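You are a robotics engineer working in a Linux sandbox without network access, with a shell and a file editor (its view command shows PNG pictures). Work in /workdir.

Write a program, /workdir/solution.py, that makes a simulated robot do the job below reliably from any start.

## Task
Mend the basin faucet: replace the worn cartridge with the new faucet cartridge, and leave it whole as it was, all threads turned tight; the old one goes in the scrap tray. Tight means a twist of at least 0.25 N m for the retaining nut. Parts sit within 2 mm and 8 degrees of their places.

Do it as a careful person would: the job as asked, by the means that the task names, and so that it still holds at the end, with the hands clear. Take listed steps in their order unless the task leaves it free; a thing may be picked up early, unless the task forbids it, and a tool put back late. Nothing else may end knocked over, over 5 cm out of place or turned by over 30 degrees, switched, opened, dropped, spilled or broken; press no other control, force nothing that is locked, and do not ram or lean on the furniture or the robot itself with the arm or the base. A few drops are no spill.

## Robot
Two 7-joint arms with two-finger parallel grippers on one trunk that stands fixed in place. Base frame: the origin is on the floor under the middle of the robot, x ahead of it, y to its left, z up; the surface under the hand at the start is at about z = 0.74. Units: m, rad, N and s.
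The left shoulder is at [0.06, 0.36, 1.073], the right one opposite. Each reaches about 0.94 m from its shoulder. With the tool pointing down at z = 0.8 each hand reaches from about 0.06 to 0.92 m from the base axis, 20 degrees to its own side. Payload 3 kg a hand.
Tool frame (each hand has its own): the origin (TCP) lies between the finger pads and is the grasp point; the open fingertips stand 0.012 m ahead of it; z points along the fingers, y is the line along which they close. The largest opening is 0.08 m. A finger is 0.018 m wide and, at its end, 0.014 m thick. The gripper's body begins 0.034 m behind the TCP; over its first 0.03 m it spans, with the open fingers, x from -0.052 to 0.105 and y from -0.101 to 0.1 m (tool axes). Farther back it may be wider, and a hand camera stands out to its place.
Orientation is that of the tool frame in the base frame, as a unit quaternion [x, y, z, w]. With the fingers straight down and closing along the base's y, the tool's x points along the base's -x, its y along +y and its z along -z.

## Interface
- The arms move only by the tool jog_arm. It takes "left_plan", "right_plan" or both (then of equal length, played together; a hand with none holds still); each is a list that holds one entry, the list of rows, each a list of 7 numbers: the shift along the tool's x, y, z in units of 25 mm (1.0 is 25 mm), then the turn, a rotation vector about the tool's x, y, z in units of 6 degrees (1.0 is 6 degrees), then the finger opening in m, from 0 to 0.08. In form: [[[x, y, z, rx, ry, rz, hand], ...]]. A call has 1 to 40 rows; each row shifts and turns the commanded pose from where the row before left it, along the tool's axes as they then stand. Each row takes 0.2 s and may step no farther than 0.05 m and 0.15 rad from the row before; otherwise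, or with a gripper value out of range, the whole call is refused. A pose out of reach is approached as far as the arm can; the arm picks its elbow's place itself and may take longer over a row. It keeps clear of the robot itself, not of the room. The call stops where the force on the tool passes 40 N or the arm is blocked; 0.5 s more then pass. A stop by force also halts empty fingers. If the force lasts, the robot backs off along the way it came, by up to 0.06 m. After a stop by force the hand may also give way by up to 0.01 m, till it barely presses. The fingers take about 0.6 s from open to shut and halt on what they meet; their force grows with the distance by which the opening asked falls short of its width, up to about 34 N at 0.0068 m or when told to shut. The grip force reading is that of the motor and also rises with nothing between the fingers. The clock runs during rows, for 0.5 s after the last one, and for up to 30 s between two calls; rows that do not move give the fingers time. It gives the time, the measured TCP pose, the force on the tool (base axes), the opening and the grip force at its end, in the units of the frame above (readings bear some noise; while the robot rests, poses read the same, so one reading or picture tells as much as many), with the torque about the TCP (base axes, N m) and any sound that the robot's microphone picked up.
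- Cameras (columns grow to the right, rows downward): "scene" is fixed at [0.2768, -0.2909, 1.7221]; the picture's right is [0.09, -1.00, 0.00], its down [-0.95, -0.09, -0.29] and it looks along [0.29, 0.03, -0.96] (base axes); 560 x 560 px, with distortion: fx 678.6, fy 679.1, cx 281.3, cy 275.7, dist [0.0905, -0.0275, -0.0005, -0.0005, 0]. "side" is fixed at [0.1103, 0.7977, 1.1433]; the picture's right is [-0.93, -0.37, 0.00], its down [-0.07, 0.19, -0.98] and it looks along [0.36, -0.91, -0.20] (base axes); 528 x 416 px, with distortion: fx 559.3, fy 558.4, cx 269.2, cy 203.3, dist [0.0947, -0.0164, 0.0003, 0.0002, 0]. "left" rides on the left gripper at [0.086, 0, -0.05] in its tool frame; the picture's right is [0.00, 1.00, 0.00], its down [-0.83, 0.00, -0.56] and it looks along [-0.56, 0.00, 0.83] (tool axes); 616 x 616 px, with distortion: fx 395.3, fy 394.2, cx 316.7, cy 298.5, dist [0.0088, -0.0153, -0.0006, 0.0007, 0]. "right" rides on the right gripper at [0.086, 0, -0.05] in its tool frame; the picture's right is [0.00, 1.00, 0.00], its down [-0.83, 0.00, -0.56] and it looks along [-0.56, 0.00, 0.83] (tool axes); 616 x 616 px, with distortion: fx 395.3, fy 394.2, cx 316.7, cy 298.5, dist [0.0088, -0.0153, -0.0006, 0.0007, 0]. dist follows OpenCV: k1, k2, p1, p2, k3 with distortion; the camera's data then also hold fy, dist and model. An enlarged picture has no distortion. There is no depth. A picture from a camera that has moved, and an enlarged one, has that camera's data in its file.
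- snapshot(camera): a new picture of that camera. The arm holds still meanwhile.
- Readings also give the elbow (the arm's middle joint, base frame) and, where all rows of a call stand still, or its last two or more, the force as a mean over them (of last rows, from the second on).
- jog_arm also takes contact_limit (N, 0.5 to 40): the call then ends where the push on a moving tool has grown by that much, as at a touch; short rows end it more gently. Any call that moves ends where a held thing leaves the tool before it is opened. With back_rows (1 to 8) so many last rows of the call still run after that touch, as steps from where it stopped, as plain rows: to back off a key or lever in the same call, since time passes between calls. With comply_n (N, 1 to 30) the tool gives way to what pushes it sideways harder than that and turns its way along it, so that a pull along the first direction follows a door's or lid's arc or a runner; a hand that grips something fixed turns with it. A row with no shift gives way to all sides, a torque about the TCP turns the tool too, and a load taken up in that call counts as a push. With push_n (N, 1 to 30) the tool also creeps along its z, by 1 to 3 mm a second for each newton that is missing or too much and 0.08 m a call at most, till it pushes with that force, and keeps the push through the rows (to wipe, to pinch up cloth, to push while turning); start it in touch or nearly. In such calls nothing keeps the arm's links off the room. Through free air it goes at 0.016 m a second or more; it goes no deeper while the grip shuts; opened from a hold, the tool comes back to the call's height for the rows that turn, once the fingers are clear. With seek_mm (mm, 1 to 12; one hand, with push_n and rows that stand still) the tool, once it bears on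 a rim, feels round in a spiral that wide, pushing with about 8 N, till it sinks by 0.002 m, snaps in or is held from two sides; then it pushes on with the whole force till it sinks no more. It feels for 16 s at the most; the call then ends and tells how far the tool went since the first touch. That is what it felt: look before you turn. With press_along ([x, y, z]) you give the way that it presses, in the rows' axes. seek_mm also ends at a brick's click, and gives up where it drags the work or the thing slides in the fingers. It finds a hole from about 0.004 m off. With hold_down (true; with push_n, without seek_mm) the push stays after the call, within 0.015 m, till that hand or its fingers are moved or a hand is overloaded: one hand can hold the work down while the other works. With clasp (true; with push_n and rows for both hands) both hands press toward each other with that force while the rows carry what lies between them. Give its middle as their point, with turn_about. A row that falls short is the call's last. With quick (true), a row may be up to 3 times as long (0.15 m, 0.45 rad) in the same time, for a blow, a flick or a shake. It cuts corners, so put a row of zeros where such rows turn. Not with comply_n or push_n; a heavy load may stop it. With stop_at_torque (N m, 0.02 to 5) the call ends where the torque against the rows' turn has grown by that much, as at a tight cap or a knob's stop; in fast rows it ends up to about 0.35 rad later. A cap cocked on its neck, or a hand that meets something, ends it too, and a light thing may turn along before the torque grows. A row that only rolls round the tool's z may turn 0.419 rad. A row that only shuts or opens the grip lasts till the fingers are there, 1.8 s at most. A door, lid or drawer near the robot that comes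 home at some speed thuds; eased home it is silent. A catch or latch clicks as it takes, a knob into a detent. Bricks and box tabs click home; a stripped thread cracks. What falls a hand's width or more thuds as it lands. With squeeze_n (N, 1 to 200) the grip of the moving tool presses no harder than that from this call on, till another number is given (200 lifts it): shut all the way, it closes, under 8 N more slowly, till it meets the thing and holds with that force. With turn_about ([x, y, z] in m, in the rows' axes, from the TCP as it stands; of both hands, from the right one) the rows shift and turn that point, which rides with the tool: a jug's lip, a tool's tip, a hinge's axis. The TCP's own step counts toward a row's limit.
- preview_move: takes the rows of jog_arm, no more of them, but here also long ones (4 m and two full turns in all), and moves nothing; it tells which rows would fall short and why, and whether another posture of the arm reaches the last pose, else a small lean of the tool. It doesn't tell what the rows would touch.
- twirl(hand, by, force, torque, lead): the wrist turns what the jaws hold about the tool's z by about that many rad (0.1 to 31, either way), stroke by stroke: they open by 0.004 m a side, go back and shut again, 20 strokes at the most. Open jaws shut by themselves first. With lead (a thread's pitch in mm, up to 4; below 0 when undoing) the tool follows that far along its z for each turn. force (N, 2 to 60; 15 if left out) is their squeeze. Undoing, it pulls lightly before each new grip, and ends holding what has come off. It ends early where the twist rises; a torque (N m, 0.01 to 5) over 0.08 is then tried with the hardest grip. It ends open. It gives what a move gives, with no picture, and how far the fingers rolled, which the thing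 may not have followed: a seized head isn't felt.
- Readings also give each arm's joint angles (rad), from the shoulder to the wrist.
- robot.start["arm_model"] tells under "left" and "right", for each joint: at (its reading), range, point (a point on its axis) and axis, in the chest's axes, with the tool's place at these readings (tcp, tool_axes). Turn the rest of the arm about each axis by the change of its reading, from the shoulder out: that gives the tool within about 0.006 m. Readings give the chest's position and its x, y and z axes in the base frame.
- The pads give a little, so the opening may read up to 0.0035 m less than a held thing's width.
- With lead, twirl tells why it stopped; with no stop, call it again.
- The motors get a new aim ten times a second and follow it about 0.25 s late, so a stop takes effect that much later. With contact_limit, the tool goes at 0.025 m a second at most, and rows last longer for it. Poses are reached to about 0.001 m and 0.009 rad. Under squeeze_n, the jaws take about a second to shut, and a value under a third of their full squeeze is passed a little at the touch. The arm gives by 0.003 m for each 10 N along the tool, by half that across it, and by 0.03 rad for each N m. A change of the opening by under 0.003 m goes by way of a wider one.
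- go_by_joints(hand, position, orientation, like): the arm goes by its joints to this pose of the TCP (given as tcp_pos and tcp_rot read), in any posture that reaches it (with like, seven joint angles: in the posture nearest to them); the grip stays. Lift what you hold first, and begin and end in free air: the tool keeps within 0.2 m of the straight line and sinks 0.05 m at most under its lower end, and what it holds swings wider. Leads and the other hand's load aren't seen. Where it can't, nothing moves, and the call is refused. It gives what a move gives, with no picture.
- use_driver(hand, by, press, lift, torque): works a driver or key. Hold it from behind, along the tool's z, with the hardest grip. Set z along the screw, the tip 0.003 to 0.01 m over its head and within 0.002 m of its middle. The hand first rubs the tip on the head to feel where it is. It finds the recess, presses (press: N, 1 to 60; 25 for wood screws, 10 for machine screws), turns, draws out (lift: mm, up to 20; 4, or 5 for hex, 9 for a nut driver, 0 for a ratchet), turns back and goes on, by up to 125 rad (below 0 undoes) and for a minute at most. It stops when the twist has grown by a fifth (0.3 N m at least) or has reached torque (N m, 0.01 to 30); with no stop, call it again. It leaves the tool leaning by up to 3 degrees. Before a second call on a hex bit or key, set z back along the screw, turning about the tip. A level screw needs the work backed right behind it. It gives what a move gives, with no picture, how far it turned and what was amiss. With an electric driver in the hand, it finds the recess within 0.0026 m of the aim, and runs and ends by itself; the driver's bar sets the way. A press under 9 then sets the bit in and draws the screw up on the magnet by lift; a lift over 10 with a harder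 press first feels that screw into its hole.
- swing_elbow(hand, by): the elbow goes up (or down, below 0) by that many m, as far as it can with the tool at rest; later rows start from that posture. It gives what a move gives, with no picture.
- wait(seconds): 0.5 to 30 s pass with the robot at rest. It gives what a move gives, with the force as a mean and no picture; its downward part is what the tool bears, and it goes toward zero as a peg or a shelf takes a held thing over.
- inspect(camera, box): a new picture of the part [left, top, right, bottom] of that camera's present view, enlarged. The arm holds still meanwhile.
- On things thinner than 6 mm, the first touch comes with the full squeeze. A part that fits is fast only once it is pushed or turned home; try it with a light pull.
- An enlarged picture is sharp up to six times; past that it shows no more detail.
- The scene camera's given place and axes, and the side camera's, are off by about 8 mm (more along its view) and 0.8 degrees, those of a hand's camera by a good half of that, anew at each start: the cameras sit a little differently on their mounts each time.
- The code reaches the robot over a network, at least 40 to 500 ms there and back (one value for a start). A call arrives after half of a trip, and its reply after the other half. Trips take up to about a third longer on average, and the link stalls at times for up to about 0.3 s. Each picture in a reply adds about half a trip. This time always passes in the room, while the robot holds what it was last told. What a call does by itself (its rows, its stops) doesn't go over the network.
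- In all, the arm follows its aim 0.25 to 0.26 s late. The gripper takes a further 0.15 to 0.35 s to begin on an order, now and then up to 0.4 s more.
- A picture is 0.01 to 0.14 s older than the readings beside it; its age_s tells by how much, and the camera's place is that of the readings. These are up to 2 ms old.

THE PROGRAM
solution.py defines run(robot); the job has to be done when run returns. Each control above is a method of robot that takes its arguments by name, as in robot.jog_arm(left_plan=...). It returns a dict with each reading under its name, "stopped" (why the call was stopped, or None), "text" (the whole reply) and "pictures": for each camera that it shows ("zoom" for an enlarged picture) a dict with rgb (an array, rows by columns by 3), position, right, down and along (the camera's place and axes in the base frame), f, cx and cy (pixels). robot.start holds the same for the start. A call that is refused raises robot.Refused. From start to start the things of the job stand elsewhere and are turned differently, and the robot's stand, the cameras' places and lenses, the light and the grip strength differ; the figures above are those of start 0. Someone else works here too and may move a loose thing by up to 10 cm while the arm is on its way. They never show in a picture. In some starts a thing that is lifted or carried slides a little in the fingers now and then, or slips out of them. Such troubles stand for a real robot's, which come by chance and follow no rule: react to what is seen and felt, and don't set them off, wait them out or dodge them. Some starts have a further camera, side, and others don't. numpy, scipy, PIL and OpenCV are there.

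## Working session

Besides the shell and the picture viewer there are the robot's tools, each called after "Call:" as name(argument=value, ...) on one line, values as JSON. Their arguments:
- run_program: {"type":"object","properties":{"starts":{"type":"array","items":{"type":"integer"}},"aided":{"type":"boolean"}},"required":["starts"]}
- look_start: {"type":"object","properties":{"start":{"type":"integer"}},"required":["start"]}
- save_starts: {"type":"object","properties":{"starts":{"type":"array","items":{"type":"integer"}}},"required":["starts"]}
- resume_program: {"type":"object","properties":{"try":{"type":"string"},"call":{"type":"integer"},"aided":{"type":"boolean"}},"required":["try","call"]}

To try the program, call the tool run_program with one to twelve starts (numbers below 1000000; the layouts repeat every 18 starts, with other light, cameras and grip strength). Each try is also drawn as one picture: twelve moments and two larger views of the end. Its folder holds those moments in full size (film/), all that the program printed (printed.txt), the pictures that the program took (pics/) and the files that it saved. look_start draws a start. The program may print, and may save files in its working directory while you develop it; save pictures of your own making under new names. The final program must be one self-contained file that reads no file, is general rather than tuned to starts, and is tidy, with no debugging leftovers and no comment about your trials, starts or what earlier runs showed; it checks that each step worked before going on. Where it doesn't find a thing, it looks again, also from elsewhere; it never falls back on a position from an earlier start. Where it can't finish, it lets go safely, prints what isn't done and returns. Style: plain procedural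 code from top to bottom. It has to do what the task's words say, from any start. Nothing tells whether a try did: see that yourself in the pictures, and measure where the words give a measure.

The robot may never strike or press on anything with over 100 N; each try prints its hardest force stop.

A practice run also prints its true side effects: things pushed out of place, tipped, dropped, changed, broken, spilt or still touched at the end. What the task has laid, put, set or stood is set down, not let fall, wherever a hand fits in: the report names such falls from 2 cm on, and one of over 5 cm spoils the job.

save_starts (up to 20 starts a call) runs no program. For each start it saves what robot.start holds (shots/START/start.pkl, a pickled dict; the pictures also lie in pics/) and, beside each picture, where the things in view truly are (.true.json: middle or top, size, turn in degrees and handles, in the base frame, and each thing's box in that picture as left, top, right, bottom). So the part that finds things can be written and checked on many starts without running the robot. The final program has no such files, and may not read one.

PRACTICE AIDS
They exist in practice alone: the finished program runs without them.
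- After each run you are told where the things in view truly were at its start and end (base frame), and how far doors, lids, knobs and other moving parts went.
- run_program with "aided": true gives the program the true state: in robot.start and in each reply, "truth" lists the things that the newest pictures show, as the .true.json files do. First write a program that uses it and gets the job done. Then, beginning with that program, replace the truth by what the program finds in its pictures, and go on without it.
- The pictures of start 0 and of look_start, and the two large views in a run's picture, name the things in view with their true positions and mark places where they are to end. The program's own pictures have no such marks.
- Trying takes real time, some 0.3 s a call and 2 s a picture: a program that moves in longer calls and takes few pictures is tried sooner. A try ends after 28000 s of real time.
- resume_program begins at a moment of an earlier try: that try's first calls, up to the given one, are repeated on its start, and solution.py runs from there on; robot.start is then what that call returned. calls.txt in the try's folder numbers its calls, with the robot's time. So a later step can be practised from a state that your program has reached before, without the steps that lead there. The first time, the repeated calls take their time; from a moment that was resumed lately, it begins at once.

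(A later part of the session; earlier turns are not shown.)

```bash
cd /workdir && cat dev/p/h_job.py; cat dev/z_dev.py dev/x_drop.py dev/mk.sh dev/lg.sh
```

```text
# ---------------------------------------------------------------- the nut's thread

def stroke(job, sense, step, **options):
    """Grips the nut and turns it; gives how far the hand turned and why it stopped."""
    before = tool_pose(job)[1]
    stopped = jog(job, [[0] * 7] * (not job.held) + roll_rows(sense * STROKE, step, 0), **options)
    job.held, job.opening = None, 0
    return abs(turn_between(before, tool_pose(job)[1])[2]), stopped


def swing_back(job, sense, rise):
    """Opens the fingers and takes them round to the start of the next stroke."""
    job.opening, axes = job.nut.width + 0.012, downward(stroke_start(job, sense))
    jog(job, [[0] * 6 + [job.opening]] + roll_rows(turn_between(job.aim_axes, axes)[2], 0.3, job.opening))
    settle(job, job.faucet.position + UP * (NUT_SEAT + job.nut.hold + rise), axes)


def undo_nut(job):
    """Unscrews the nut till it follows a pull. Near the thread's end, where it may stick, it is turned gently."""
    rise = job.nut.position[2] - job.table - NUT_SEAT
    for _ in range(20):
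        angle, _ = stroke(job, -1, 0.135, stop_at_torque=0.3) if rise > THREAD_LENGTH - 0.001 else stroke(job, -1, 0.3)
        rise = min(rise + angle / (2 * np.pi) * THREAD_PITCH, max(rise, THREAD_LENGTH))
        if rise > THREAD_LENGTH - 0.0005 and grips(job, job.nut.width):
            before = tool_pose(job)[0]
            shift(job, 0.009 * UP, step=0.0012, contact_limit=15)
            if tool_pose(job)[0][2] > before[2] + 0.006:
                return
        swing_back(job, -1, rise)
    raise GiveUp("the nut would not come off")


def do_up_nut(job):
    """Screws the held nut down till a fresh grip can't turn it farther; tells whether it got so tight."""
    rise, resisted = THREAD_LENGTH, False
    for count in range(20):
        angle, stopped = stroke(job, 1, 0.135, stop_at_torque=TIGHT, **({} if count else {"push_n": 5}))
        rise = max(rise - angle / (2 * np.pi) * THREAD_PITCH, 0)
        tight = resisted and "torque" in (stopped or "") and angle < 0.3
        resisted = "torque" in (stopped or "")
        if tight:
            break
        swing_back(job, 1, rise)
    set_fingers(job, job.nut.width + FINGER_ROOM)
    shift(job, 0.03 * UP, step=0.01)
    job.nut.position = job.faucet.position + UP * (NUT_SEAT + rise)
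    return tight


# ---------------------------------------------------------------- putting a part on the faucet

def lower_into_place(job, lenient):
    """Lowers the held part onto its seat. Where it catches, it is raised a little and tried beside."""
    part = job.held
    seat_point = job.faucet.position + UP * part.seat
    for count, nudge in enumerate(NUDGES):
        if count % 3 == 0:
            axes = fitting_axes(job, part, job.in_hand[1])
            if axes is None:
                return False
            if count and not lift(job):
                return False
            sits_well = carry(job, seat_point - axes @ job.in_hand[0], axes) \
                and job.in_hand[0][2] < part.hold + part.spare + 0.005
            if not sits_well and not lenient:
                return False
        axes = fitting_axes(job, part, job.in_hand[1])
        if axes is None:
            return False
        goal = seat_point + axes @ (np.r_[nudge, 0] - job.in_hand[0] * [1, 0, 1])
        settle(job, np.r_[goal[:2], job.aim[2]], axes)
        lower_to(job, goal[2] - 0.003, force=3.5, step=0.0016)
        if tool_pose(job)[0][2] - goal[2] < part.slack:
            return True
        shift(job, 0.004 * UP, step=0.002)
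    return False


def press_lever_home(job):
    """Presses the held lever onto the stem; tells whether it then withstands a light pull."""
    shift(job, -0.008 * UP, step=0.001, contact_limit=14)
    fast = bool(shift(job, 0.005 * UP, step=0.0006, contact_limit=2.5))
    shift(job, -0.012 * UP, step=0.001, contact_limit=14)
    return fast


def put_on_faucet(job):
    part = job.held
    job.fast = False
    job.fittings += 1
    if not grips(job, part.width) or not lower_into_place(job, lenient=job.fittings > 2):
        (park if lift(job) else release)(job)
    elif part is job.nut:
        job.fast = do_up_nut(job)
    else:
        job.fast = part is job.new or press_lever_home(job)
        release(job)


# ---------------------------------------------------------------- the job

def locate(job, part):
    """Finds a part that the hand has just let go of or lost."""
    last_seen = np.r_[part.position[:2], job.table], part.axes
    if not (over_faucet(job, part) and find_on_faucet(job, part)):
        part.position, part.axes = last_seen
        find(job, part)


def bring(job, part, put, arrived):
    """Takes a part and puts it somewhere, then looks where it is; again till it has arrived."""
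    job.failed_grips, job.fittings, job.fast = [], 0, False
    for _ in range(14):
        try:
            if (take_from_faucet if on_axis(job, part) else take_loose)(job, part):
                (put if lift(job) else release)(job)
        except Slipped:
            job.held = None
            part.position, part.axes = held_pose(job)
            set_fingers(job, min(job.opening + SQUEEZE + FINGER_ROOM, 0.08))
            shift(job, 0.02 * UP, step=0.01, contact_limit=12)
        locate(job, part)
        if arrived(job, part):
            return
    raise GiveUp("the " + part.name + " could not be brought to its place")


def is_parked(job, part):
    return part.position[2] < job.table + 0.03 and tilt_of(part.axes) < 0.1 and not in_tray(job, part.position)


def is_scrapped(job, part):
    return part.position[2] < job.table + 0.03 and in_tray(job, middle_of(part))


def is_fitted(job, part):
    fitted = job.fast and on_axis(job, part) and abs(part.position[2] - job.table - part.seat) < 0.0016 \
        and (part is not job.lever or abs(wrap(back_yaw(part.axes) - job.yaw)) < 0.12)
    if fitted:
        seat(job, part)
    return fitted


def look_over_the_work(job):
    find_faucet(job)
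    views = measure_faucet(job) + survey(job)
    learn_table_colour(job, views[-2:])
    map_table(job, views)
    for item in (job.tray, job.new):
        for view in views[-2:]:
            spot(job, item, view)
    for item in (job.tray, job.new):
        find(job, item)


def mend_faucet(job):
    look_over_the_work(job)
    for part in (job.lever, job.nut):
        bring(job, part, park, is_parked)
        job.to_do.pop(0)
    find(job, job.tray)
    bring(job, job.old, put_in_tray, is_scrapped)
    job.to_do.pop(0)
    for part in (job.new, job.nut, job.lever):
        find(job, part)
        bring(job, part, put_on_faucet, is_fitted)
        job.to_do.pop(0)


def stand_clear(job):
    """Sets down what the hand may still hold, opens it and takes it away."""
    troubles = GiveUp, Slipped, job.robot.Refused
    with suppress(*troubles):
        if job.held and lift(job):
            park(job)
    with suppress(*troubles):
        if job.held:
            lower_to(job, job.table, force=5, step=0.004)
    job.held = None
    with suppress(*troubles):
        set_fingers(job, 0.08)
        draw_back(job, job.hand)


def run(robot):
    job = SimpleNamespace(robot=robot, last=robot.start, mount=np.zeros(6), table=0.74, held=None, to_do=[
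        "take the lever off", "take the nut off", "put the worn cartridge in the scrap tray",
        "put the new cartridge in", "screw the nut tight", "press the lever on"])
    make_things(job)
    use_hand(job, "right")
    try:
        mend_faucet(job)
    except (GiveUp, robot.Refused) as why:
        print("Stopped:", why)
        print("Not done:", "; ".join(job.to_do))
    stand_clear(job)


import pickle as _pickle, re as _re
JOB, _CALLS, _LINES = [], [], []
np.set_printoptions(linewidth=200, suppress=True)


def LOG(*a):
    _LINES.append("%6.1f #%d " % (_Proxy.t, len(_CALLS)) + " ".join(str(x) for x in a))


class _Proxy:
    t = 0

    def __init__(self, robot):
        self._r, self.start, self.Refused = robot, robot.start, robot.Refused

    def __getattr__(self, name):
        def call(**kw):
            r = getattr(self._r, name)(**kw)
            rec = dict(r)
            if rec.get("pictures"):
                rec["pictures"] = {c: {**p, "rgb": cv2.imencode(".png", p["rgb"])[1]} for c, p in r["pictures"].items()}
            job = JOB[0] if JOB else None
            state = None
            if job is not None and rec.get("pictures"):
                state = dict(held=job.held and job.held.name, in_hand=getattr(job, "in_hand", None), hand=getattr(job, "hand", None),
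                             last={k: v for k, v in job.last.items() if k != "pictures"},
                             things={t.name: (t.position, t.axes) for t in (job.faucet, job.tray, *job.parts)})
            _CALLS.append((name, kw, rec, state))
            _Proxy.t = r.get("time_s", _Proxy.t)
            if "right_elbow" in r and r["right_elbow"][1] < -0.405:
                LOG("ELBOW", r["right_elbow"])
            if "passed its limit" in (r.get("stopped") or ""):
                LOG("FORCE", r["stopped"][:80])
            odd = [l for l in r["text"].split("\n") if _re.search("heard|sound|click|thud|crack|short", l, _re.I)]
            if odd:
                LOG("TEXT", odd)
            return r
        return call


def _truth(name):
    name = {"lever": "faucet lever", "nut": "retaining nut", "new cartridge": "faucet cartridge"}.get(name, name)
    for n, kw, r, st in _CALLS[::-1][:3]:
        for t in r.get("truth") or []:
            if t["name"] == name and "centre" in t and r.get("pictures"):
                axes = turned(UP * np.radians(t["yaw"] - (0 if name == "scrap tray" else 90)))
                off = {"faucet lever": [0.031, 0, 0.0157], "retaining nut": [0, 0, 0.012], "scrap tray": [0, 0, 0.0175]}.get(name, [0.0015, 0, 0.033])
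                return np.array(t["centre"]) - axes @ off, axes, t["tilt"]


def _where(job, it):
    if it.position is None:
        return ""
    p, a = held_pose(job) if it is job.held else (it.position, it.axes)
    s = "%s at %s y%.0f t%.0f" % (it.name, ((p - job.faucet.position) @ job.faucet.axes * 1000).round(1), np.degrees(wrap(back_yaw(a) - job.yaw)), np.degrees(tilt_of(a)))
    t = _truth(it.name)
    if t:
        s += " ERR %s y%.1f truetilt %s" % (((p - t[0]) * 1000).round(1), np.degrees(wrap(back_yaw(a) - back_yaw(t[1]))), t[2])
    return s


def _trace(name, show):
    f = globals()[name]

    def g(*a, **k):
        if not JOB:
            JOB.append(a[0])
        try:
            r = f(*a, **k)
        except Exception as e:
            LOG("!!", name, repr(e))
            raise
        s = show(r, *a, **k)
        if s is not None:
            LOG(name, s)
        return r
    globals()[name] = g


_trace("make_things", lambda r, j: None)
_trace("measure_faucet", lambda r, j: "%s %.2f" % (j.top.round(4), np.degrees(j.yaw)))
_trace("find", lambda r, j, it: _where(j, it))
_trace("find_on_faucet", lambda r, j, it: "%s %s" % (r, _where(j, it)))
_trace("check_place", lambda r, j, it: "%s %s" % (r, _where(j, it)))
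_trace("measure_held", lambda r, j: "%s %s inhand %s" % (r, _where(j, j.held), (j.in_hand[0] * 1000).round(1)))
_pitch = lambda a: np.degrees(np.arcsin(a[:, 2] @ heading(back_yaw(a))))
_trace("choose_grip", lambda r, j, it: "yaw %.0f pitch %.0f way %d cost %.2f" % (np.degrees(back_yaw(r.axes)), _pitch(r.axes), r.way.any(), r.cost))
_trace("choose_set_down", lambda r, j, *a: "%s yaw %.0f pitch %.0f" % (((r[0] - j.faucet.position) @ j.faucet.axes).round(3), np.degrees(back_yaw(r[1])), _pitch(r[1])))
_trace("take_loose", lambda r, j, it: None if r else "FAILED")
_trace("take_from_faucet", lambda r, j, it: None if r else "FAILED")
_trace("lower_to", lambda r, j, *a, **k: _where(j, j.held) if j.held and k.get("force") == 3.5 else None)
_trace("lower_into_place", lambda r, j, **k: r)
_trace("press_lever_home", lambda r, j: r)
_trace("stroke", lambda r, j, sense, *a, **k: "%.0f %s" % (np.degrees(r[0]), r[1][30:60]) if r[1] else None)
_trace("do_up_nut", lambda r, j: r)
_trace("bring", lambda r, j, it, *a: "DONE " + it.name)
_trace("glide", lambda r, *a: "BUMP " + r[30:110] if r else None)
_trace("set_down", lambda r, *a: None if r else "FAILED")
_trace("measure_lever", lambda r, j: None if r else "FAILED")
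_trace("lift", lambda r, *a: None if r else "FAILED")
_run = run


def run(robot):
    try:
        _run(_Proxy(robot))
    except Exception:
        import traceback
        LOG(traceback.format_exc())
        print("CRASH")
    LOG("END")
    open("log.txt", "w").write("\n".join(_LINES) + "\n")
    _pickle.dump((_CALLS, {k: v for k, v in vars(JOB[0]).items() if k not in ("robot", "last")}), open("calls.pkl", "wb"))


# practice only: lets parts go in mid-carry
DROPS = {("lever", 6): 1, ("nut", 5): 1, ("worn cartridge", 4): 1, ("new cartridge", 3): 1, ("nut", 2): 0, ("lever", 1): 0}
_plain_jog = jog
_rng = []


def jog(job, rows, **options):
    key = job.held and (job.held.name, len(job.to_do))
    if not _rng:
        _rng.append(np.random.default_rng(int(job.robot.start["pictures"]["scene"]["rgb"].sum())))
    if key and DROPS.get(key) and options.get("contact_limit") == 8 and len(rows) > 12:
        DROPS[key] -= 1
        k = int(_rng[0].uniform(0.1, 0.6) * len(rows))
        _plain_jog(job, rows[:k], **options)
        job.robot.jog_arm(**{job.hand + "_plan": [[[0, 0, 0, 0, 0, 0, min(0.08, job.held.width + 0.03)]] * 3]})
        LOG("DROP", key, "from", ((held_pose(job)[0] - job.faucet.position) @ job.faucet.axes * 1000).round())
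        for camera in ("scene", job.hand):
            job.robot.snapshot(camera=camera)
            t = _truth(job.held.name)
            if t:
                LOG("LANDED", ((t[0] - job.faucet.position) @ job.faucet.axes * 1000).round(), "yaw %.0f tilt %s" % (np.degrees(back_yaw(t[1]) - job.yaw), t[2]))
                break
        return _plain_jog(job, [[0, 0, 0, 0, 0, 0, job.opening]])
    return _plain_jog(job, rows, **options)
cd /workdir; cat dev/p/[a-y]_*.py "$@" dev/z_dev.py > solution.py; python3 -c "import ast;ast.parse(open('solution.py').read())"; python3 -m pyflakes solution.py 2>/dev/null
# compact logs
for d in "$@"; do echo "== $d"; grep -vE "check_place True|lower_to|heard: (pop|snap)|measure_held True|measure_faucet|scrap tray|out of reach|press_lever_home True|lower_into_place True|do_up_nut True|the torque grew|ELBOW" $d/log.txt | sed 's/ cartridge//; s/choose_//; s/  */ /g; s/\[ /[/g; s/^ *[0-9.]* //' | cut -c1-130; done
```

```bash
cd /workdir && sh dev/mk.sh && cp -r dev/p dev/p_v4 && cat dev/t_grip.py && ls runs | tail -30
```

```text
(no output)
```

Call:
run_program(starts=[200,201,202,203,204,205,206,207,208], aided=true)

```text
start 200: the program ran to its end; ended at 586 s after 276 calls; force stops 0; side effects: none; picture: runs/036_start200/film.png
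truly, at the start (base frame, m): faucet cartridge middle [0.463, -0.182, 0.773], turned -138.0 degrees; retaining nut middle [0.64, -0.32, 0.839], turned -90.0 degrees; faucet lever middle [0.609, -0.32, 0.88], turned -90.0 degrees; worn cartridge middle [0.638, -0.32, 0.843], turned -90.0 degrees; scrap tray top [0.675, -0.13, 0.744], turned -87.0 degrees; number zero tile middle [0.525, 0.017, 0.789], turned -90.0 degrees; number three tile middle [0.525, 0.058, 0.789], turned -90.0 degrees; number nine tile middle [0.525, 0.099, 0.789], turned -90.0 degrees; number one tile middle [0.525, 0.14, 0.789], turned -90.0 degrees; number six tile middle [0.525, 0.181, 0.789], turned -90.0 degrees; measuring jug middle [0.22, -0.773, 1.02], turned 180.0 degrees; tile holder middle [0.525, 0.14, 0.754], turned -90.0 degrees; number zero tile middle [0.525, 0.222, 0.789], turned -90.0 degrees; oak number board middle [0.65, 0.14, 0.757], turned -90.0 degrees; scrap tray middle [0.675, -0.13, 0.757], turned -87.0 degrees; number eight tile middle [0.525, 0.263, 0.789], turned -90.0 degrees
truly, at the end (base frame, m): faucet cartridge middle [0.638, -0.32, 0.843], turned -91.0 degrees; retaining nut middle [0.64, -0.32, 0.839], turned 109.0 degrees; faucet lever middle [0.609, -0.32, 0.88], turned -90.0 degrees; worn cartridge middle [0.674, -0.13, 0.777], turned -95.0 degrees; scrap tray top [0.675, -0.13, 0.744], turned -87.0 degrees; number six tile middle [0.525, 0.181, 0.789], turned -90.0 degrees; number one tile middle [0.525, 0.14, 0.789], turned -90.0 degrees; number zero tile middle [0.525, 0.222, 0.789], turned -90.0 degrees; number nine tile middle [0.525, 0.099, 0.789], turned -90.0 degrees; number eight tile middle [0.525, 0.263, 0.789], turned -90.0 degrees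; number three tile middle [0.525, 0.058, 0.789], turned -90.0 degrees; number zero tile middle [0.525, 0.017, 0.789], turned -90.0 degrees; tile holder middle [0.525, 0.14, 0.754], turned -90.0 degrees

start 201: the program ran to its end; ended at 613 s after 245 calls; force stops 0; side effects: none; picture: runs/036_start201/film.png
truly, at the start (base frame, m): faucet cartridge middle [0.535, -0.375, 0.773], turned -171.0 degrees; retaining nut middle [0.64, -0.32, 0.839], turned -90.0 degrees; faucet lever middle [0.609, -0.32, 0.88], turned -90.0 degrees; worn cartridge middle [0.638, -0.32, 0.843], turned -90.0 degrees; scrap tray top [0.643, -0.144, 0.744], turned 81.0 degrees; number zero tile middle [0.525, 0.017, 0.789], turned -90.0 degrees; number three tile middle [0.525, 0.058, 0.789], turned -90.0 degrees; number nine tile middle [0.525, 0.099, 0.789], turned -90.0 degrees; number one tile middle [0.525, 0.14, 0.789], turned -90.0 degrees; number six tile middle [0.525, 0.181, 0.789], turned -90.0 degrees; tile holder middle [0.525, 0.14, 0.754], turned -90.0 degrees; number zero tile middle [0.525, 0.222, 0.789], turned -90.0 degrees; scrap tray middle [0.643, -0.144, 0.757], turned 81.0 degrees; number eight tile middle [0.525, 0.263, 0.789], turned -90.0 degrees; measuring jug middle [0.22, -0.773, 1.02], turned 180.0 degrees; oak number board middle [0.65, 0.14, 0.757], turned -90.0 degrees
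truly, at the end (base frame, m): faucet cartridge middle [0.638, -0.32, 0.843], turned -90.0 degrees; retaining nut middle [0.64, -0.32, 0.839], turned -40.0 degrees; faucet lever middle [0.609, -0.32, 0.88], turned -90.0 degrees; worn cartridge middle [0.642, -0.144, 0.777], turned -85.0 degrees; scrap tray top [0.643, -0.144, 0.744], turned 81.0 degrees; number nine tile middle [0.525, 0.099, 0.789], turned -90.0 degrees; number one tile middle [0.525, 0.14, 0.789], turned -90.0 degrees; number three tile middle [0.525, 0.058, 0.789], turned -90.0 degrees; number six tile middle [0.525, 0.181, 0.789], turned -90.0 degrees; number zero tile middle [0.525, 0.017, 0.789], turned -90.0 degrees

start 202: the program ran to its end; ended at 573 s after 245 calls; force stops 1, the hardest at 40 N; side effects: none; picture: runs/036_start202/film.png
truly, at the start (base frame, m): faucet cartridge middle [0.463, -0.22, 0.773], turned 121.0 degrees; retaining nut middle [0.64, -0.32, 0.839], turned -90.0 degrees; faucet lever middle [0.609, -0.32, 0.88], turned -90.0 degrees; worn cartridge middle [0.638, -0.32, 0.843], turned -90.0 degrees; scrap tray top [0.591, -0.144, 0.744], turned -75.0 degrees; number zero tile middle [0.525, 0.017, 0.789], turned -90.0 degrees; number three tile middle [0.525, 0.058, 0.789], turned -90.0 degrees; number nine tile middle [0.525, 0.099, 0.789], turned -90.0 degrees; oak number board middle [0.65, 0.14, 0.757], turned -90.0 degrees; number one tile middle [0.525, 0.14, 0.789], turned -90.0 degrees; number six tile middle [0.525, 0.181, 0.789], turned -90.0 degrees; tile holder middle [0.525, 0.14, 0.754], turned -90.0 degrees; number zero tile middle [0.525, 0.222, 0.789], turned -90.0 degrees; scrap tray middle [0.591, -0.144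, 0.757], turned -75.0 degrees; number eight tile middle [0.525, 0.263, 0.789], turned -90.0 degrees; leaflet middle [0.816, -0.253, 0.873], turned -100.0 degrees
truly, at the end (base frame, m): faucet cartridge middle [0.638, -0.32, 0.843], turned -91.0 degrees; retaining nut middle [0.64, -0.32, 0.839], turned -79.0 degrees; faucet lever middle [0.609, -0.32, 0.88], turned -90.0 degrees; worn cartridge middle [0.591, -0.144, 0.777], turned -86.0 degrees; scrap tray top [0.591, -0.144, 0.744], turned -75.0 degrees; number zero tile middle [0.525, 0.222, 0.789], turned -90.0 degrees; number six tile middle [0.525, 0.181, 0.789], turned -90.0 degrees; number eight tile middle [0.525, 0.263, 0.789], turned -90.0 degrees; number one tile middle [0.525, 0.14, 0.789], turned -90.0 degrees; number nine tile middle [0.525, 0.099, 0.789], turned -90.0 degrees; number three tile middle [0.525, 0.058, 0.789], turned -90.0 degrees; tile holder middle [0.525, 0.14, 0.754], turned -90.0 degrees; number zero tile middle [0.525, 0.017, 0.789], turned -90.0 degrees

start 203: the program ran to its end; ended at 547 s after 253 calls; force stops 0; side effects: none; picture: runs/036_start203/film.png
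truly, at the start (base frame, m): faucet cartridge middle [0.426, -0.095, 0.773], turned -133.0 degrees; retaining nut middle [0.59, -0.32, 0.839], turned -90.0 degrees; faucet lever middle [0.559, -0.32, 0.88], turned -90.0 degrees; worn cartridge middle [0.588, -0.32, 0.843], turned -90.0 degrees; scrap tray top [0.58, -0.132, 0.744], turned 124.0 degrees; number zero tile middle [0.475, 0.017, 0.789], turned -90.0 degrees; number three tile middle [0.475, 0.058, 0.789], turned -90.0 degrees; number nine tile middle [0.475, 0.099, 0.789], turned -90.0 degrees; number one tile middle [0.475, 0.14, 0.789], turned -90.0 degrees; number six tile middle [0.475, 0.181, 0.789], turned -90.0 degrees; tile holder middle [0.475, 0.14, 0.754], turned -90.0 degrees; number zero tile middle [0.475, 0.222, 0.789], turned -90.0 degrees; oak number board middle [0.6, 0.14, 0.757], turned -90.0 degrees; scrap tray middle [0.58, -0.132, 0.757], turned 124.0 degrees; number eight tile middle [0.475, 0.263, 0.789], turned -90.0 degrees; measuring jug middle [0.17, -0.773, 1.02], turned 180.0 degrees
truly, at the end (base frame, m): faucet cartridge middle [0.588, -0.32, 0.843], turned -90.0 degrees; retaining nut middle [0.59, -0.32, 0.839], turned -99.0 degrees; faucet lever middle [0.559, -0.32, 0.88], turned -90.0 degrees; worn cartridge middle [0.58, -0.132, 0.777], turned -85.0 degrees; scrap tray top [0.58, -0.132, 0.744], turned 124.0 degrees; number one tile middle [0.475, 0.14, 0.789], turned -90.0 degrees; number six tile middle [0.475, 0.181, 0.789], turned -90.0 degrees; number nine tile middle [0.475, 0.099, 0.789], turned -90.0 degrees; number zero tile middle [0.475, 0.222, 0.789], turned -90.0 degrees; number three tile middle [0.475, 0.058, 0.789], turned -90.0 degrees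; number eight tile middle [0.475, 0.263, 0.789], turned -90.0 degrees; number zero tile middle [0.475, 0.017, 0.789], turned -90.0 degrees; tile holder middle [0.475, 0.14, 0.754], turned -90.0 degrees

start 204: the program ran to its end; ended at 515 s after 250 calls; force stops 0; side effects: none; picture: runs/036_start204/film.png
truly, at the start (base frame, m): faucet cartridge middle [0.405, -0.22, 0.773], turned 171.0 degrees; retaining nut middle [0.54, -0.32, 0.839], turned -90.0 degrees; faucet lever middle [0.509, -0.32, 0.88], turned -90.0 degrees; worn cartridge middle [0.538, -0.32, 0.843], turned -90.0 degrees; scrap tray top [0.575, -0.13, 0.744], turned -87.0 degrees; number zero tile middle [0.425, 0.017, 0.789], turned -90.0 degrees; number three tile middle [0.425, 0.058, 0.789], turned -90.0 degrees; number nine tile middle [0.425, 0.099, 0.789], turned -90.0 degrees; number one tile middle [0.425, 0.14, 0.789], turned -90.0 degrees; scrap tray middle [0.575, -0.13, 0.757], turned -87.0 degrees; oak number board middle [0.55, 0.14, 0.757], turned -90.0 degrees; number six tile middle [0.425, 0.181, 0.789], turned -90.0 degrees; tile holder middle [0.425, 0.14, 0.754], turned -90.0 degrees; number zero tile middle [0.425, 0.222, 0.789], turned -90.0 degrees; number eight tile middle [0.425, 0.263, 0.789], turned -90.0 degrees; leaflet middle [0.781, -0.284, 0.873], turned -94.0 degrees
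truly, at the end (base frame, m): faucet cartridge middle [0.539, -0.32, 0.843], turned -90.0 degrees; retaining nut middle [0.54, -0.32, 0.839], turned -86.0 degrees; faucet lever middle [0.509, -0.32, 0.88], turned -90.0 degrees; worn cartridge middle [0.573, -0.131, 0.777], turned -95.0 degrees; scrap tray top [0.575, -0.13, 0.744], turned -87.0 degrees; number one tile middle [0.425, 0.14, 0.789], turned -90.0 degrees; number six tile middle [0.425, 0.181, 0.789], turned -90.0 degrees; number nine tile middle [0.425, 0.099, 0.789], turned -90.0 degrees; number zero tile middle [0.425, 0.222, 0.789], turned -90.0 degrees; number three tile middle [0.425, 0.058, 0.789], turned -90.0 degrees; number eight tile middle [0.425, 0.263, 0.789], turned -90.0 degrees; number zero tile middle [0.425, 0.017, 0.789], turned -90.0 degrees; tile holder middle [0.425, 0.14, 0.754], turned -90.0 degrees

start 205: the program ran to its end; ended at 641 s after 290 calls; force stops 0; side effects: none; picture: runs/036_start205/film.png
truly, at the start (base frame, m): faucet cartridge middle [0.72, -0.043, 0.773], turned 144.0 degrees; retaining nut middle [0.74, -0.32, 0.839], turned -90.0 degrees; faucet lever middle [0.709, -0.32, 0.88], turned -90.0 degrees; worn cartridge middle [0.738, -0.32, 0.843], turned -90.0 degrees; scrap tray top [0.607, -0.226, 0.744], turned 84.0 degrees; measuring jug middle [0.32, -0.773, 1.02], turned 180.0 degrees; number zero tile middle [0.625, 0.017, 0.789], turned -90.0 degrees; number three tile middle [0.625, 0.058, 0.789], turned -90.0 degrees
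truly, at the end (base frame, m): faucet cartridge middle [0.738, -0.32, 0.843], turned -91.0 degrees; retaining nut middle [0.74, -0.32, 0.839], turned -175.0 degrees; faucet lever middle [0.709, -0.32, 0.88], turned -90.0 degrees; worn cartridge middle [0.607, -0.224, 0.777], turned -85.0 degrees; scrap tray top [0.607, -0.226, 0.744], turned 84.0 degrees

start 206: the program ran to its end; ended at 628 s after 301 calls; force stops 0; side effects: none; picture: runs/036_start206/film.png
truly, at the start (base frame, m): faucet cartridge middle [0.426, -0.355, 0.773], turned 138.0 degrees; retaining nut middle [0.59, -0.32, 0.839], turned -90.0 degrees; faucet lever middle [0.559, -0.32, 0.88], turned -90.0 degrees; worn cartridge middle [0.588, -0.32, 0.843], turned -90.0 degrees; scrap tray top [0.625, -0.13, 0.744], turned -87.0 degrees; number zero tile middle [0.475, 0.017, 0.789], turned -90.0 degrees; number three tile middle [0.475, 0.058, 0.789], turned -90.0 degrees; number nine tile middle [0.475, 0.099, 0.789], turned -90.0 degrees; number one tile middle [0.475, 0.14, 0.789], turned -90.0 degrees; number six tile middle [0.475, 0.181, 0.789], turned -90.0 degrees; tile holder middle [0.475, 0.14, 0.754], turned -90.0 degrees; scrap tray middle [0.625, -0.13, 0.757], turned -87.0 degrees; number zero tile middle [0.475, 0.222, 0.789], turned -90.0 degrees; measuring jug middle [0.17, -0.773, 1.02], turned 180.0 degrees; oak number board middle [0.6, 0.14, 0.757], turned -90.0 degrees; number eight tile middle [0.475, 0.263, 0.789], turned -90.0 degrees
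truly, at the end (base frame, m): faucet cartridge middle [0.588, -0.32, 0.843], turned -90.0 degrees; retaining nut middle [0.59, -0.32, 0.839], turned -91.0 degrees; faucet lever middle [0.559, -0.32, 0.88], turned -90.0 degrees; worn cartridge middle [0.624, -0.131, 0.777], turned -86.0 degrees; scrap tray top [0.625, -0.13, 0.744], turned -87.0 degrees; number nine tile middle [0.475, 0.099, 0.789], turned -90.0 degrees; number one tile middle [0.475, 0.14, 0.789], turned -90.0 degrees; number three tile middle [0.475, 0.058, 0.789], turned -90.0 degrees; number six tile middle [0.475, 0.181, 0.789], turned -90.0 degrees; number zero tile middle [0.475, 0.017, 0.789], turned -90.0 degrees; number zero tile middle [0.475, 0.222, 0.789], turned -90.0 degrees; number eight tile middle [0.475, 0.263, 0.789], turned -90.0 degrees; tile holder middle [0.475, 0.14, 0.754], turned -90.0 degrees

start 207: the program ran to its end; ended at 785 s after 328 calls; force stops 0; side effects: none; picture: runs/036_start207/film.png
truly, at the start (base frame, m): faucet cartridge middle [0.43, -0.19, 0.773], turned -34.0 degrees; retaining nut middle [0.54, -0.32, 0.839], turned -90.0 degrees; faucet lever middle [0.509, -0.32, 0.88], turned -90.0 degrees; worn cartridge middle [0.538, -0.32, 0.843], turned -90.0 degrees; scrap tray top [0.575, -0.13, 0.744], turned -87.0 degrees; number zero tile middle [0.425, 0.017, 0.789], turned -90.0 degrees; number three tile middle [0.425, 0.058, 0.789], turned -90.0 degrees; number nine tile middle [0.425, 0.099, 0.789], turned -90.0 degrees; scrap tray middle [0.575, -0.13, 0.757], turned -87.0 degrees; number one tile middle [0.425, 0.14, 0.789], turned -90.0 degrees; number six tile middle [0.425, 0.181, 0.789], turned -90.0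 degrees; oak number board middle [0.55, 0.14, 0.757], turned -90.0 degrees; tile holder middle [0.425, 0.14, 0.754], turned -90.0 degrees; measuring jug middle [0.12, -0.773, 1.02], turned 180.0 degrees; leaflet middle [0.764, -0.386, 0.873], turned -87.0 degrees
truly, at the end (base frame, m): faucet cartridge middle [0.538, -0.321, 0.843], turned -90.0 degrees; retaining nut middle [0.54, -0.32, 0.839], turned -121.0 degrees; faucet lever middle [0.509, -0.32, 0.88], turned -90.0 degrees; worn cartridge middle [0.574, -0.132, 0.777], turned -93.0 degrees; scrap tray top [0.575, -0.13, 0.744], turned -87.0 degrees; number one tile middle [0.425, 0.14, 0.789], turned -90.0 degrees; number nine tile middle [0.425, 0.099, 0.789], turned -90.0 degrees; number six tile middle [0.425, 0.181, 0.789], turned -90.0 degrees; number three tile middle [0.425, 0.058, 0.789], turned -90.0 degrees; number zero tile middle [0.425, 0.017, 0.789], turned -90.0 degrees; tile holder middle [0.425, 0.14, 0.754], turned -90.0 degrees

start 208: the program ran to its end; ended at 658 s after 272 calls; force stops 0; side effects: none; picture: runs/036_start208/film.png
truly, at the start (base frame, m): faucet cartridge middle [0.383, -0.191, 0.773], turned 162.0 degrees; retaining nut middle [0.54, -0.32, 0.839], turned -90.0 degrees; faucet lever middle [0.509, -0.32, 0.88], turned -90.0 degrees; worn cartridge middle [0.538, -0.32, 0.843], turned -90.0 degrees; scrap tray top [0.534, -0.123, 0.744], turned 48.0 degrees; measuring jug middle [0.12, -0.773, 1.02], turned 180.0 degrees; number zero tile middle [0.425, 0.017, 0.789], turned -90.0 degrees; number three tile middle [0.425, 0.058, 0.789], turned -90.0 degrees; number nine tile middle [0.425, 0.099, 0.789], turned -90.0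 degrees; number one tile middle [0.425, 0.14, 0.789], turned -90.0 degrees; number six tile middle [0.425, 0.181, 0.789], turned -90.0 degrees; tile holder middle [0.425, 0.14, 0.754], turned -90.0 degrees; number zero tile middle [0.425, 0.222, 0.789], turned -90.0 degrees; scrap tray middle [0.534, -0.123, 0.757], turned 48.0 degrees
truly, at the end (base frame, m): faucet cartridge middle [0.538, -0.32, 0.843], turned -90.0 degrees; retaining nut middle [0.54, -0.32, 0.839], turned -99.0 degrees; faucet lever middle [0.509, -0.32, 0.88], turned -90.0 degrees; worn cartridge middle [0.533, -0.122, 0.777], turned -86.0 degrees; scrap tray top [0.534, -0.123, 0.744], turned 48.0 degrees; number nine tile middle [0.425, 0.099, 0.789], turned -90.0 degrees; number three tile middle [0.425, 0.058, 0.789], turned -90.0 degrees; number one tile middle [0.425, 0.14, 0.789], turned -90.0 degrees; number zero tile middle [0.425, 0.017, 0.789], turned -90.0 degrees; number six tile middle [0.425, 0.181, 0.789], turned -90.0 degrees; number zero tile middle [0.425, 0.222, 0.789], turned -90.0 degrees; number eight tile middle [0.425, 0.263, 0.789], turned -90.0 degrees; tile holder middle [0.425, 0.14, 0.754], turned -90.0 degrees
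```

```bash
cd /workdir; cp -r dev/p dev/p_v4; sed -i 's/; python3 -m pyflakes solution.py 2>\/dev\/null//' dev/mk.sh; for d in runs/036_*; do echo == $d; grep -E "!!|FAILED|BUMP|FORCE|False|TEXT|Trace|ELBOW|way 1" $d/log.txt | grep -vE "heard: (pop|snap)|out of reach" | cut -c1-170; cat $d/printed.txt; done; cat dev/t_grip.py
```

```text
== runs/036_start200
 338.0 #153 check_place False nut at [ 95.7 -86.9   0. ] y-162 t0 ERR [51.4 67.1 -0.1] y-75.2 truetilt 0
 338.0 #153 take_loose FAILED
 345.0 #162 choose_grip yaw 102 pitch -29 way 1 cost 1.42
 372.3 #171 lower_into_place False
== runs/036_start201
 123.1 #41 measure_held False lever at [127.9 -87.6  25.2] y-35 t0 ERR [-0.2  0.2  0.9] y-0.0 truetilt 0 inhand [-0. -0.  5.]
== runs/036_start202
 400.7 #163 FORCE stopped in row 40 (right hand): the force on the tool passed its limit at 40 N (
== runs/036_start203
== runs/036_start204
== runs/036_start205
 315.8 #131 check_place False new cartridge at [  20.3 -276.3    0. ] y-124 t0 ERR [96.6  9.6  0. ] y-1.0 truetilt 0
 315.8 #131 take_loose FAILED
== runs/036_start206
 129.4 #57 check_place False lever at [ 97.2 -84.8   2.5] y-57 t9 ERR [40.3 74.3  2.1] y-20.9 truetilt 0
 129.4 #57 take_loose FAILED
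 505.4 #234 choose_grip yaw -36 pitch 17 way 1 cost 1.45
== runs/036_start207
 113.0 #41 measure_held False lever at [72.7 88.5 23.4] y67 t0 ERR [-0.   0.7 -1. ] y-0.0 truetilt 0 inhand [0. 0. 5.]
 174.3 #62 measure_held False lever at [134.7  88.5  44. ] y-73 t176 inhand [ 1.  0. -5.]
 343.2 #137 !! glide Slipped()
 390.6 #154 take_loose FAILED
 523.9 #208 check_place False nut at [  73.  -175.9    0. ] y-110 t0 ERR [ 52.4 -69.3  -0.1] y-99.7 truetilt 0
 523.9 #208 take_loose FAILED
== runs/036_start208
 396.5 #162 lower_into_place False
exec(open('/workdir/dev/ds.py').read())
import time
def setup(run,i):
    S,J=load_run(run); s=[s for s in S if s.i==i][0]; job=job_of(J,s)
    fa=job.faucet; tmp=SimpleNamespace(); make_things(tmp); fa.points=tmp.faucet.points; fa.solids=tmp.faucet.solids
    job.robot=SimpleNamespace(start=pickle.load(open("shots/%d/start.pkl"%(int(run.split("start")[1])%18),"rb")),preview_move=lambda **k:{"text":"every row is in reach"}); job.failed_grips=[]
    return job
def put(job,part,x,y,rot=(0,0,0),yaw=0,level=0):
    a=job.faucet.axes@turned(UP*yaw)@turned(np.array(rot,float))
    low=(part.points@a.T)[:,2].min()
    m=job.faucet.position+job.faucet.axes@[x/1000,y/1000,0]
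    p=m-part.middle*a[:,2]; p[2]=job.table+level-low
    part.position,part.axes=p,a
def tell(job,part,tag):
    t=time.time()
    try:
        o=choose_grip(job,part)
        pitch=np.degrees(np.arcsin(o.axes[:,2]@heading(back_yaw(o.axes))))
        s="w %.3f yaw %.0f pitch %.0f way %s open %.3f z %.4f cost %.2f room %.4f"%(o.width,np.degrees(back_yaw(o.axes)),pitch,int(o.way.any()),o.opening-o.width,o.point[2]-job.table,o.cost,grip_room(job,part,o,surroundings(job,part)))
        t1=time.time()-t
        if o.cost>0.9:
            job.held,job.in_hand=part,(o.axes.T@(part.position-o.point),o.axes.T@part.axes)
            job.last=dict(job.last); job.last[job.hand+'_grip_width']=o.width
            places=parking_places(job,part); places = places[np.unique(np.int32(np.geomspace(1, len(places), 60))) - 1]
            p,a=choose_set_down(job,places,job.table); job.held=None
            s+=" | down %s yaw %.0f pitch %.0f -> tilt %.0f"%(((p-job.faucet.position)@job.faucet.axes).round(3),np.degrees(back_yaw(a)),np.degrees(np.arcsin(a[:,2]@heading(back_yaw(a)))),np.degrees(tilt_of(a@job.in_hand[1])))
    except GiveUp as e: s=str(e); t1=0; job.held=None
    print(tag,s,"%.1fs %.1fs"%(t1,time.time()-t))
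if __name__=="__main__":
    job=setup('runs/026_start2',153); print([len(p.points) for p in job.parts+[job.tray,job.faucet]],len(hand_points(0.05)))
    n=job.nut
    for x,y in ():
        put(job,n,x,y); tell(job,n,"nut %d %d"%(x,y))
    put(job,n,160,-60,(np.pi,0,0)); tell(job,n,"nut flipped")
    for yaw in (0,1,2,3): put(job,n,160,-60,(0,-np.pi/2,0),yaw); tell(job,n,"nut lying %d"%yaw)
    put(job,n,152,72)
    L=job.lever; tell(job,L,"lever"); keep=L.position,L.axes
    for tag,rot in zip(("flipped","side","side2"),[Rotation.from_matrix(m).as_rotvec() for m in L.stances]):
        for yaw in (0,2): put(job,L,130,-100,rot,yaw); tell(job,L,"lever %s %d"%(tag,yaw))
    put(job,L,141,12,yaw=0.19); tell(job,L,"lever before spout")
    put(job,L,70,-50,Rotation.from_matrix(L.stances[0]).as_rotvec(),-0.5); tell(job,L,"lever flipped by spout")
    put(job,L,100,0,yaw=0); tell(job,L,"lever under spout")
    put(job,L,100,-50,yaw=1.57); tell(job,L,"lever handle under spout")
    L.position,L.axes=keep
    c=job.new
    put(job,c,160,-60); tell(job,c,"new")
    put(job,c,100,-32); tell(job,c,"new by spout")
    for yaw in (0,1,2,3): put(job,c,160,-60,(0,-np.pi/2,0),yaw); tell(job,c,"new lying %d"%yaw)
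    put(job,c,100,22,(0,-np.pi/2,0),np.pi); tell(job,c,"new along spout")
    put(job,c,85,0,(0,-np.pi/2,0),np.pi); tell(job,c,"new under spout")
    put(job,c,80,0,(0,-np.pi/2,0),1.5); tell(job,c,"new across under spout")
```

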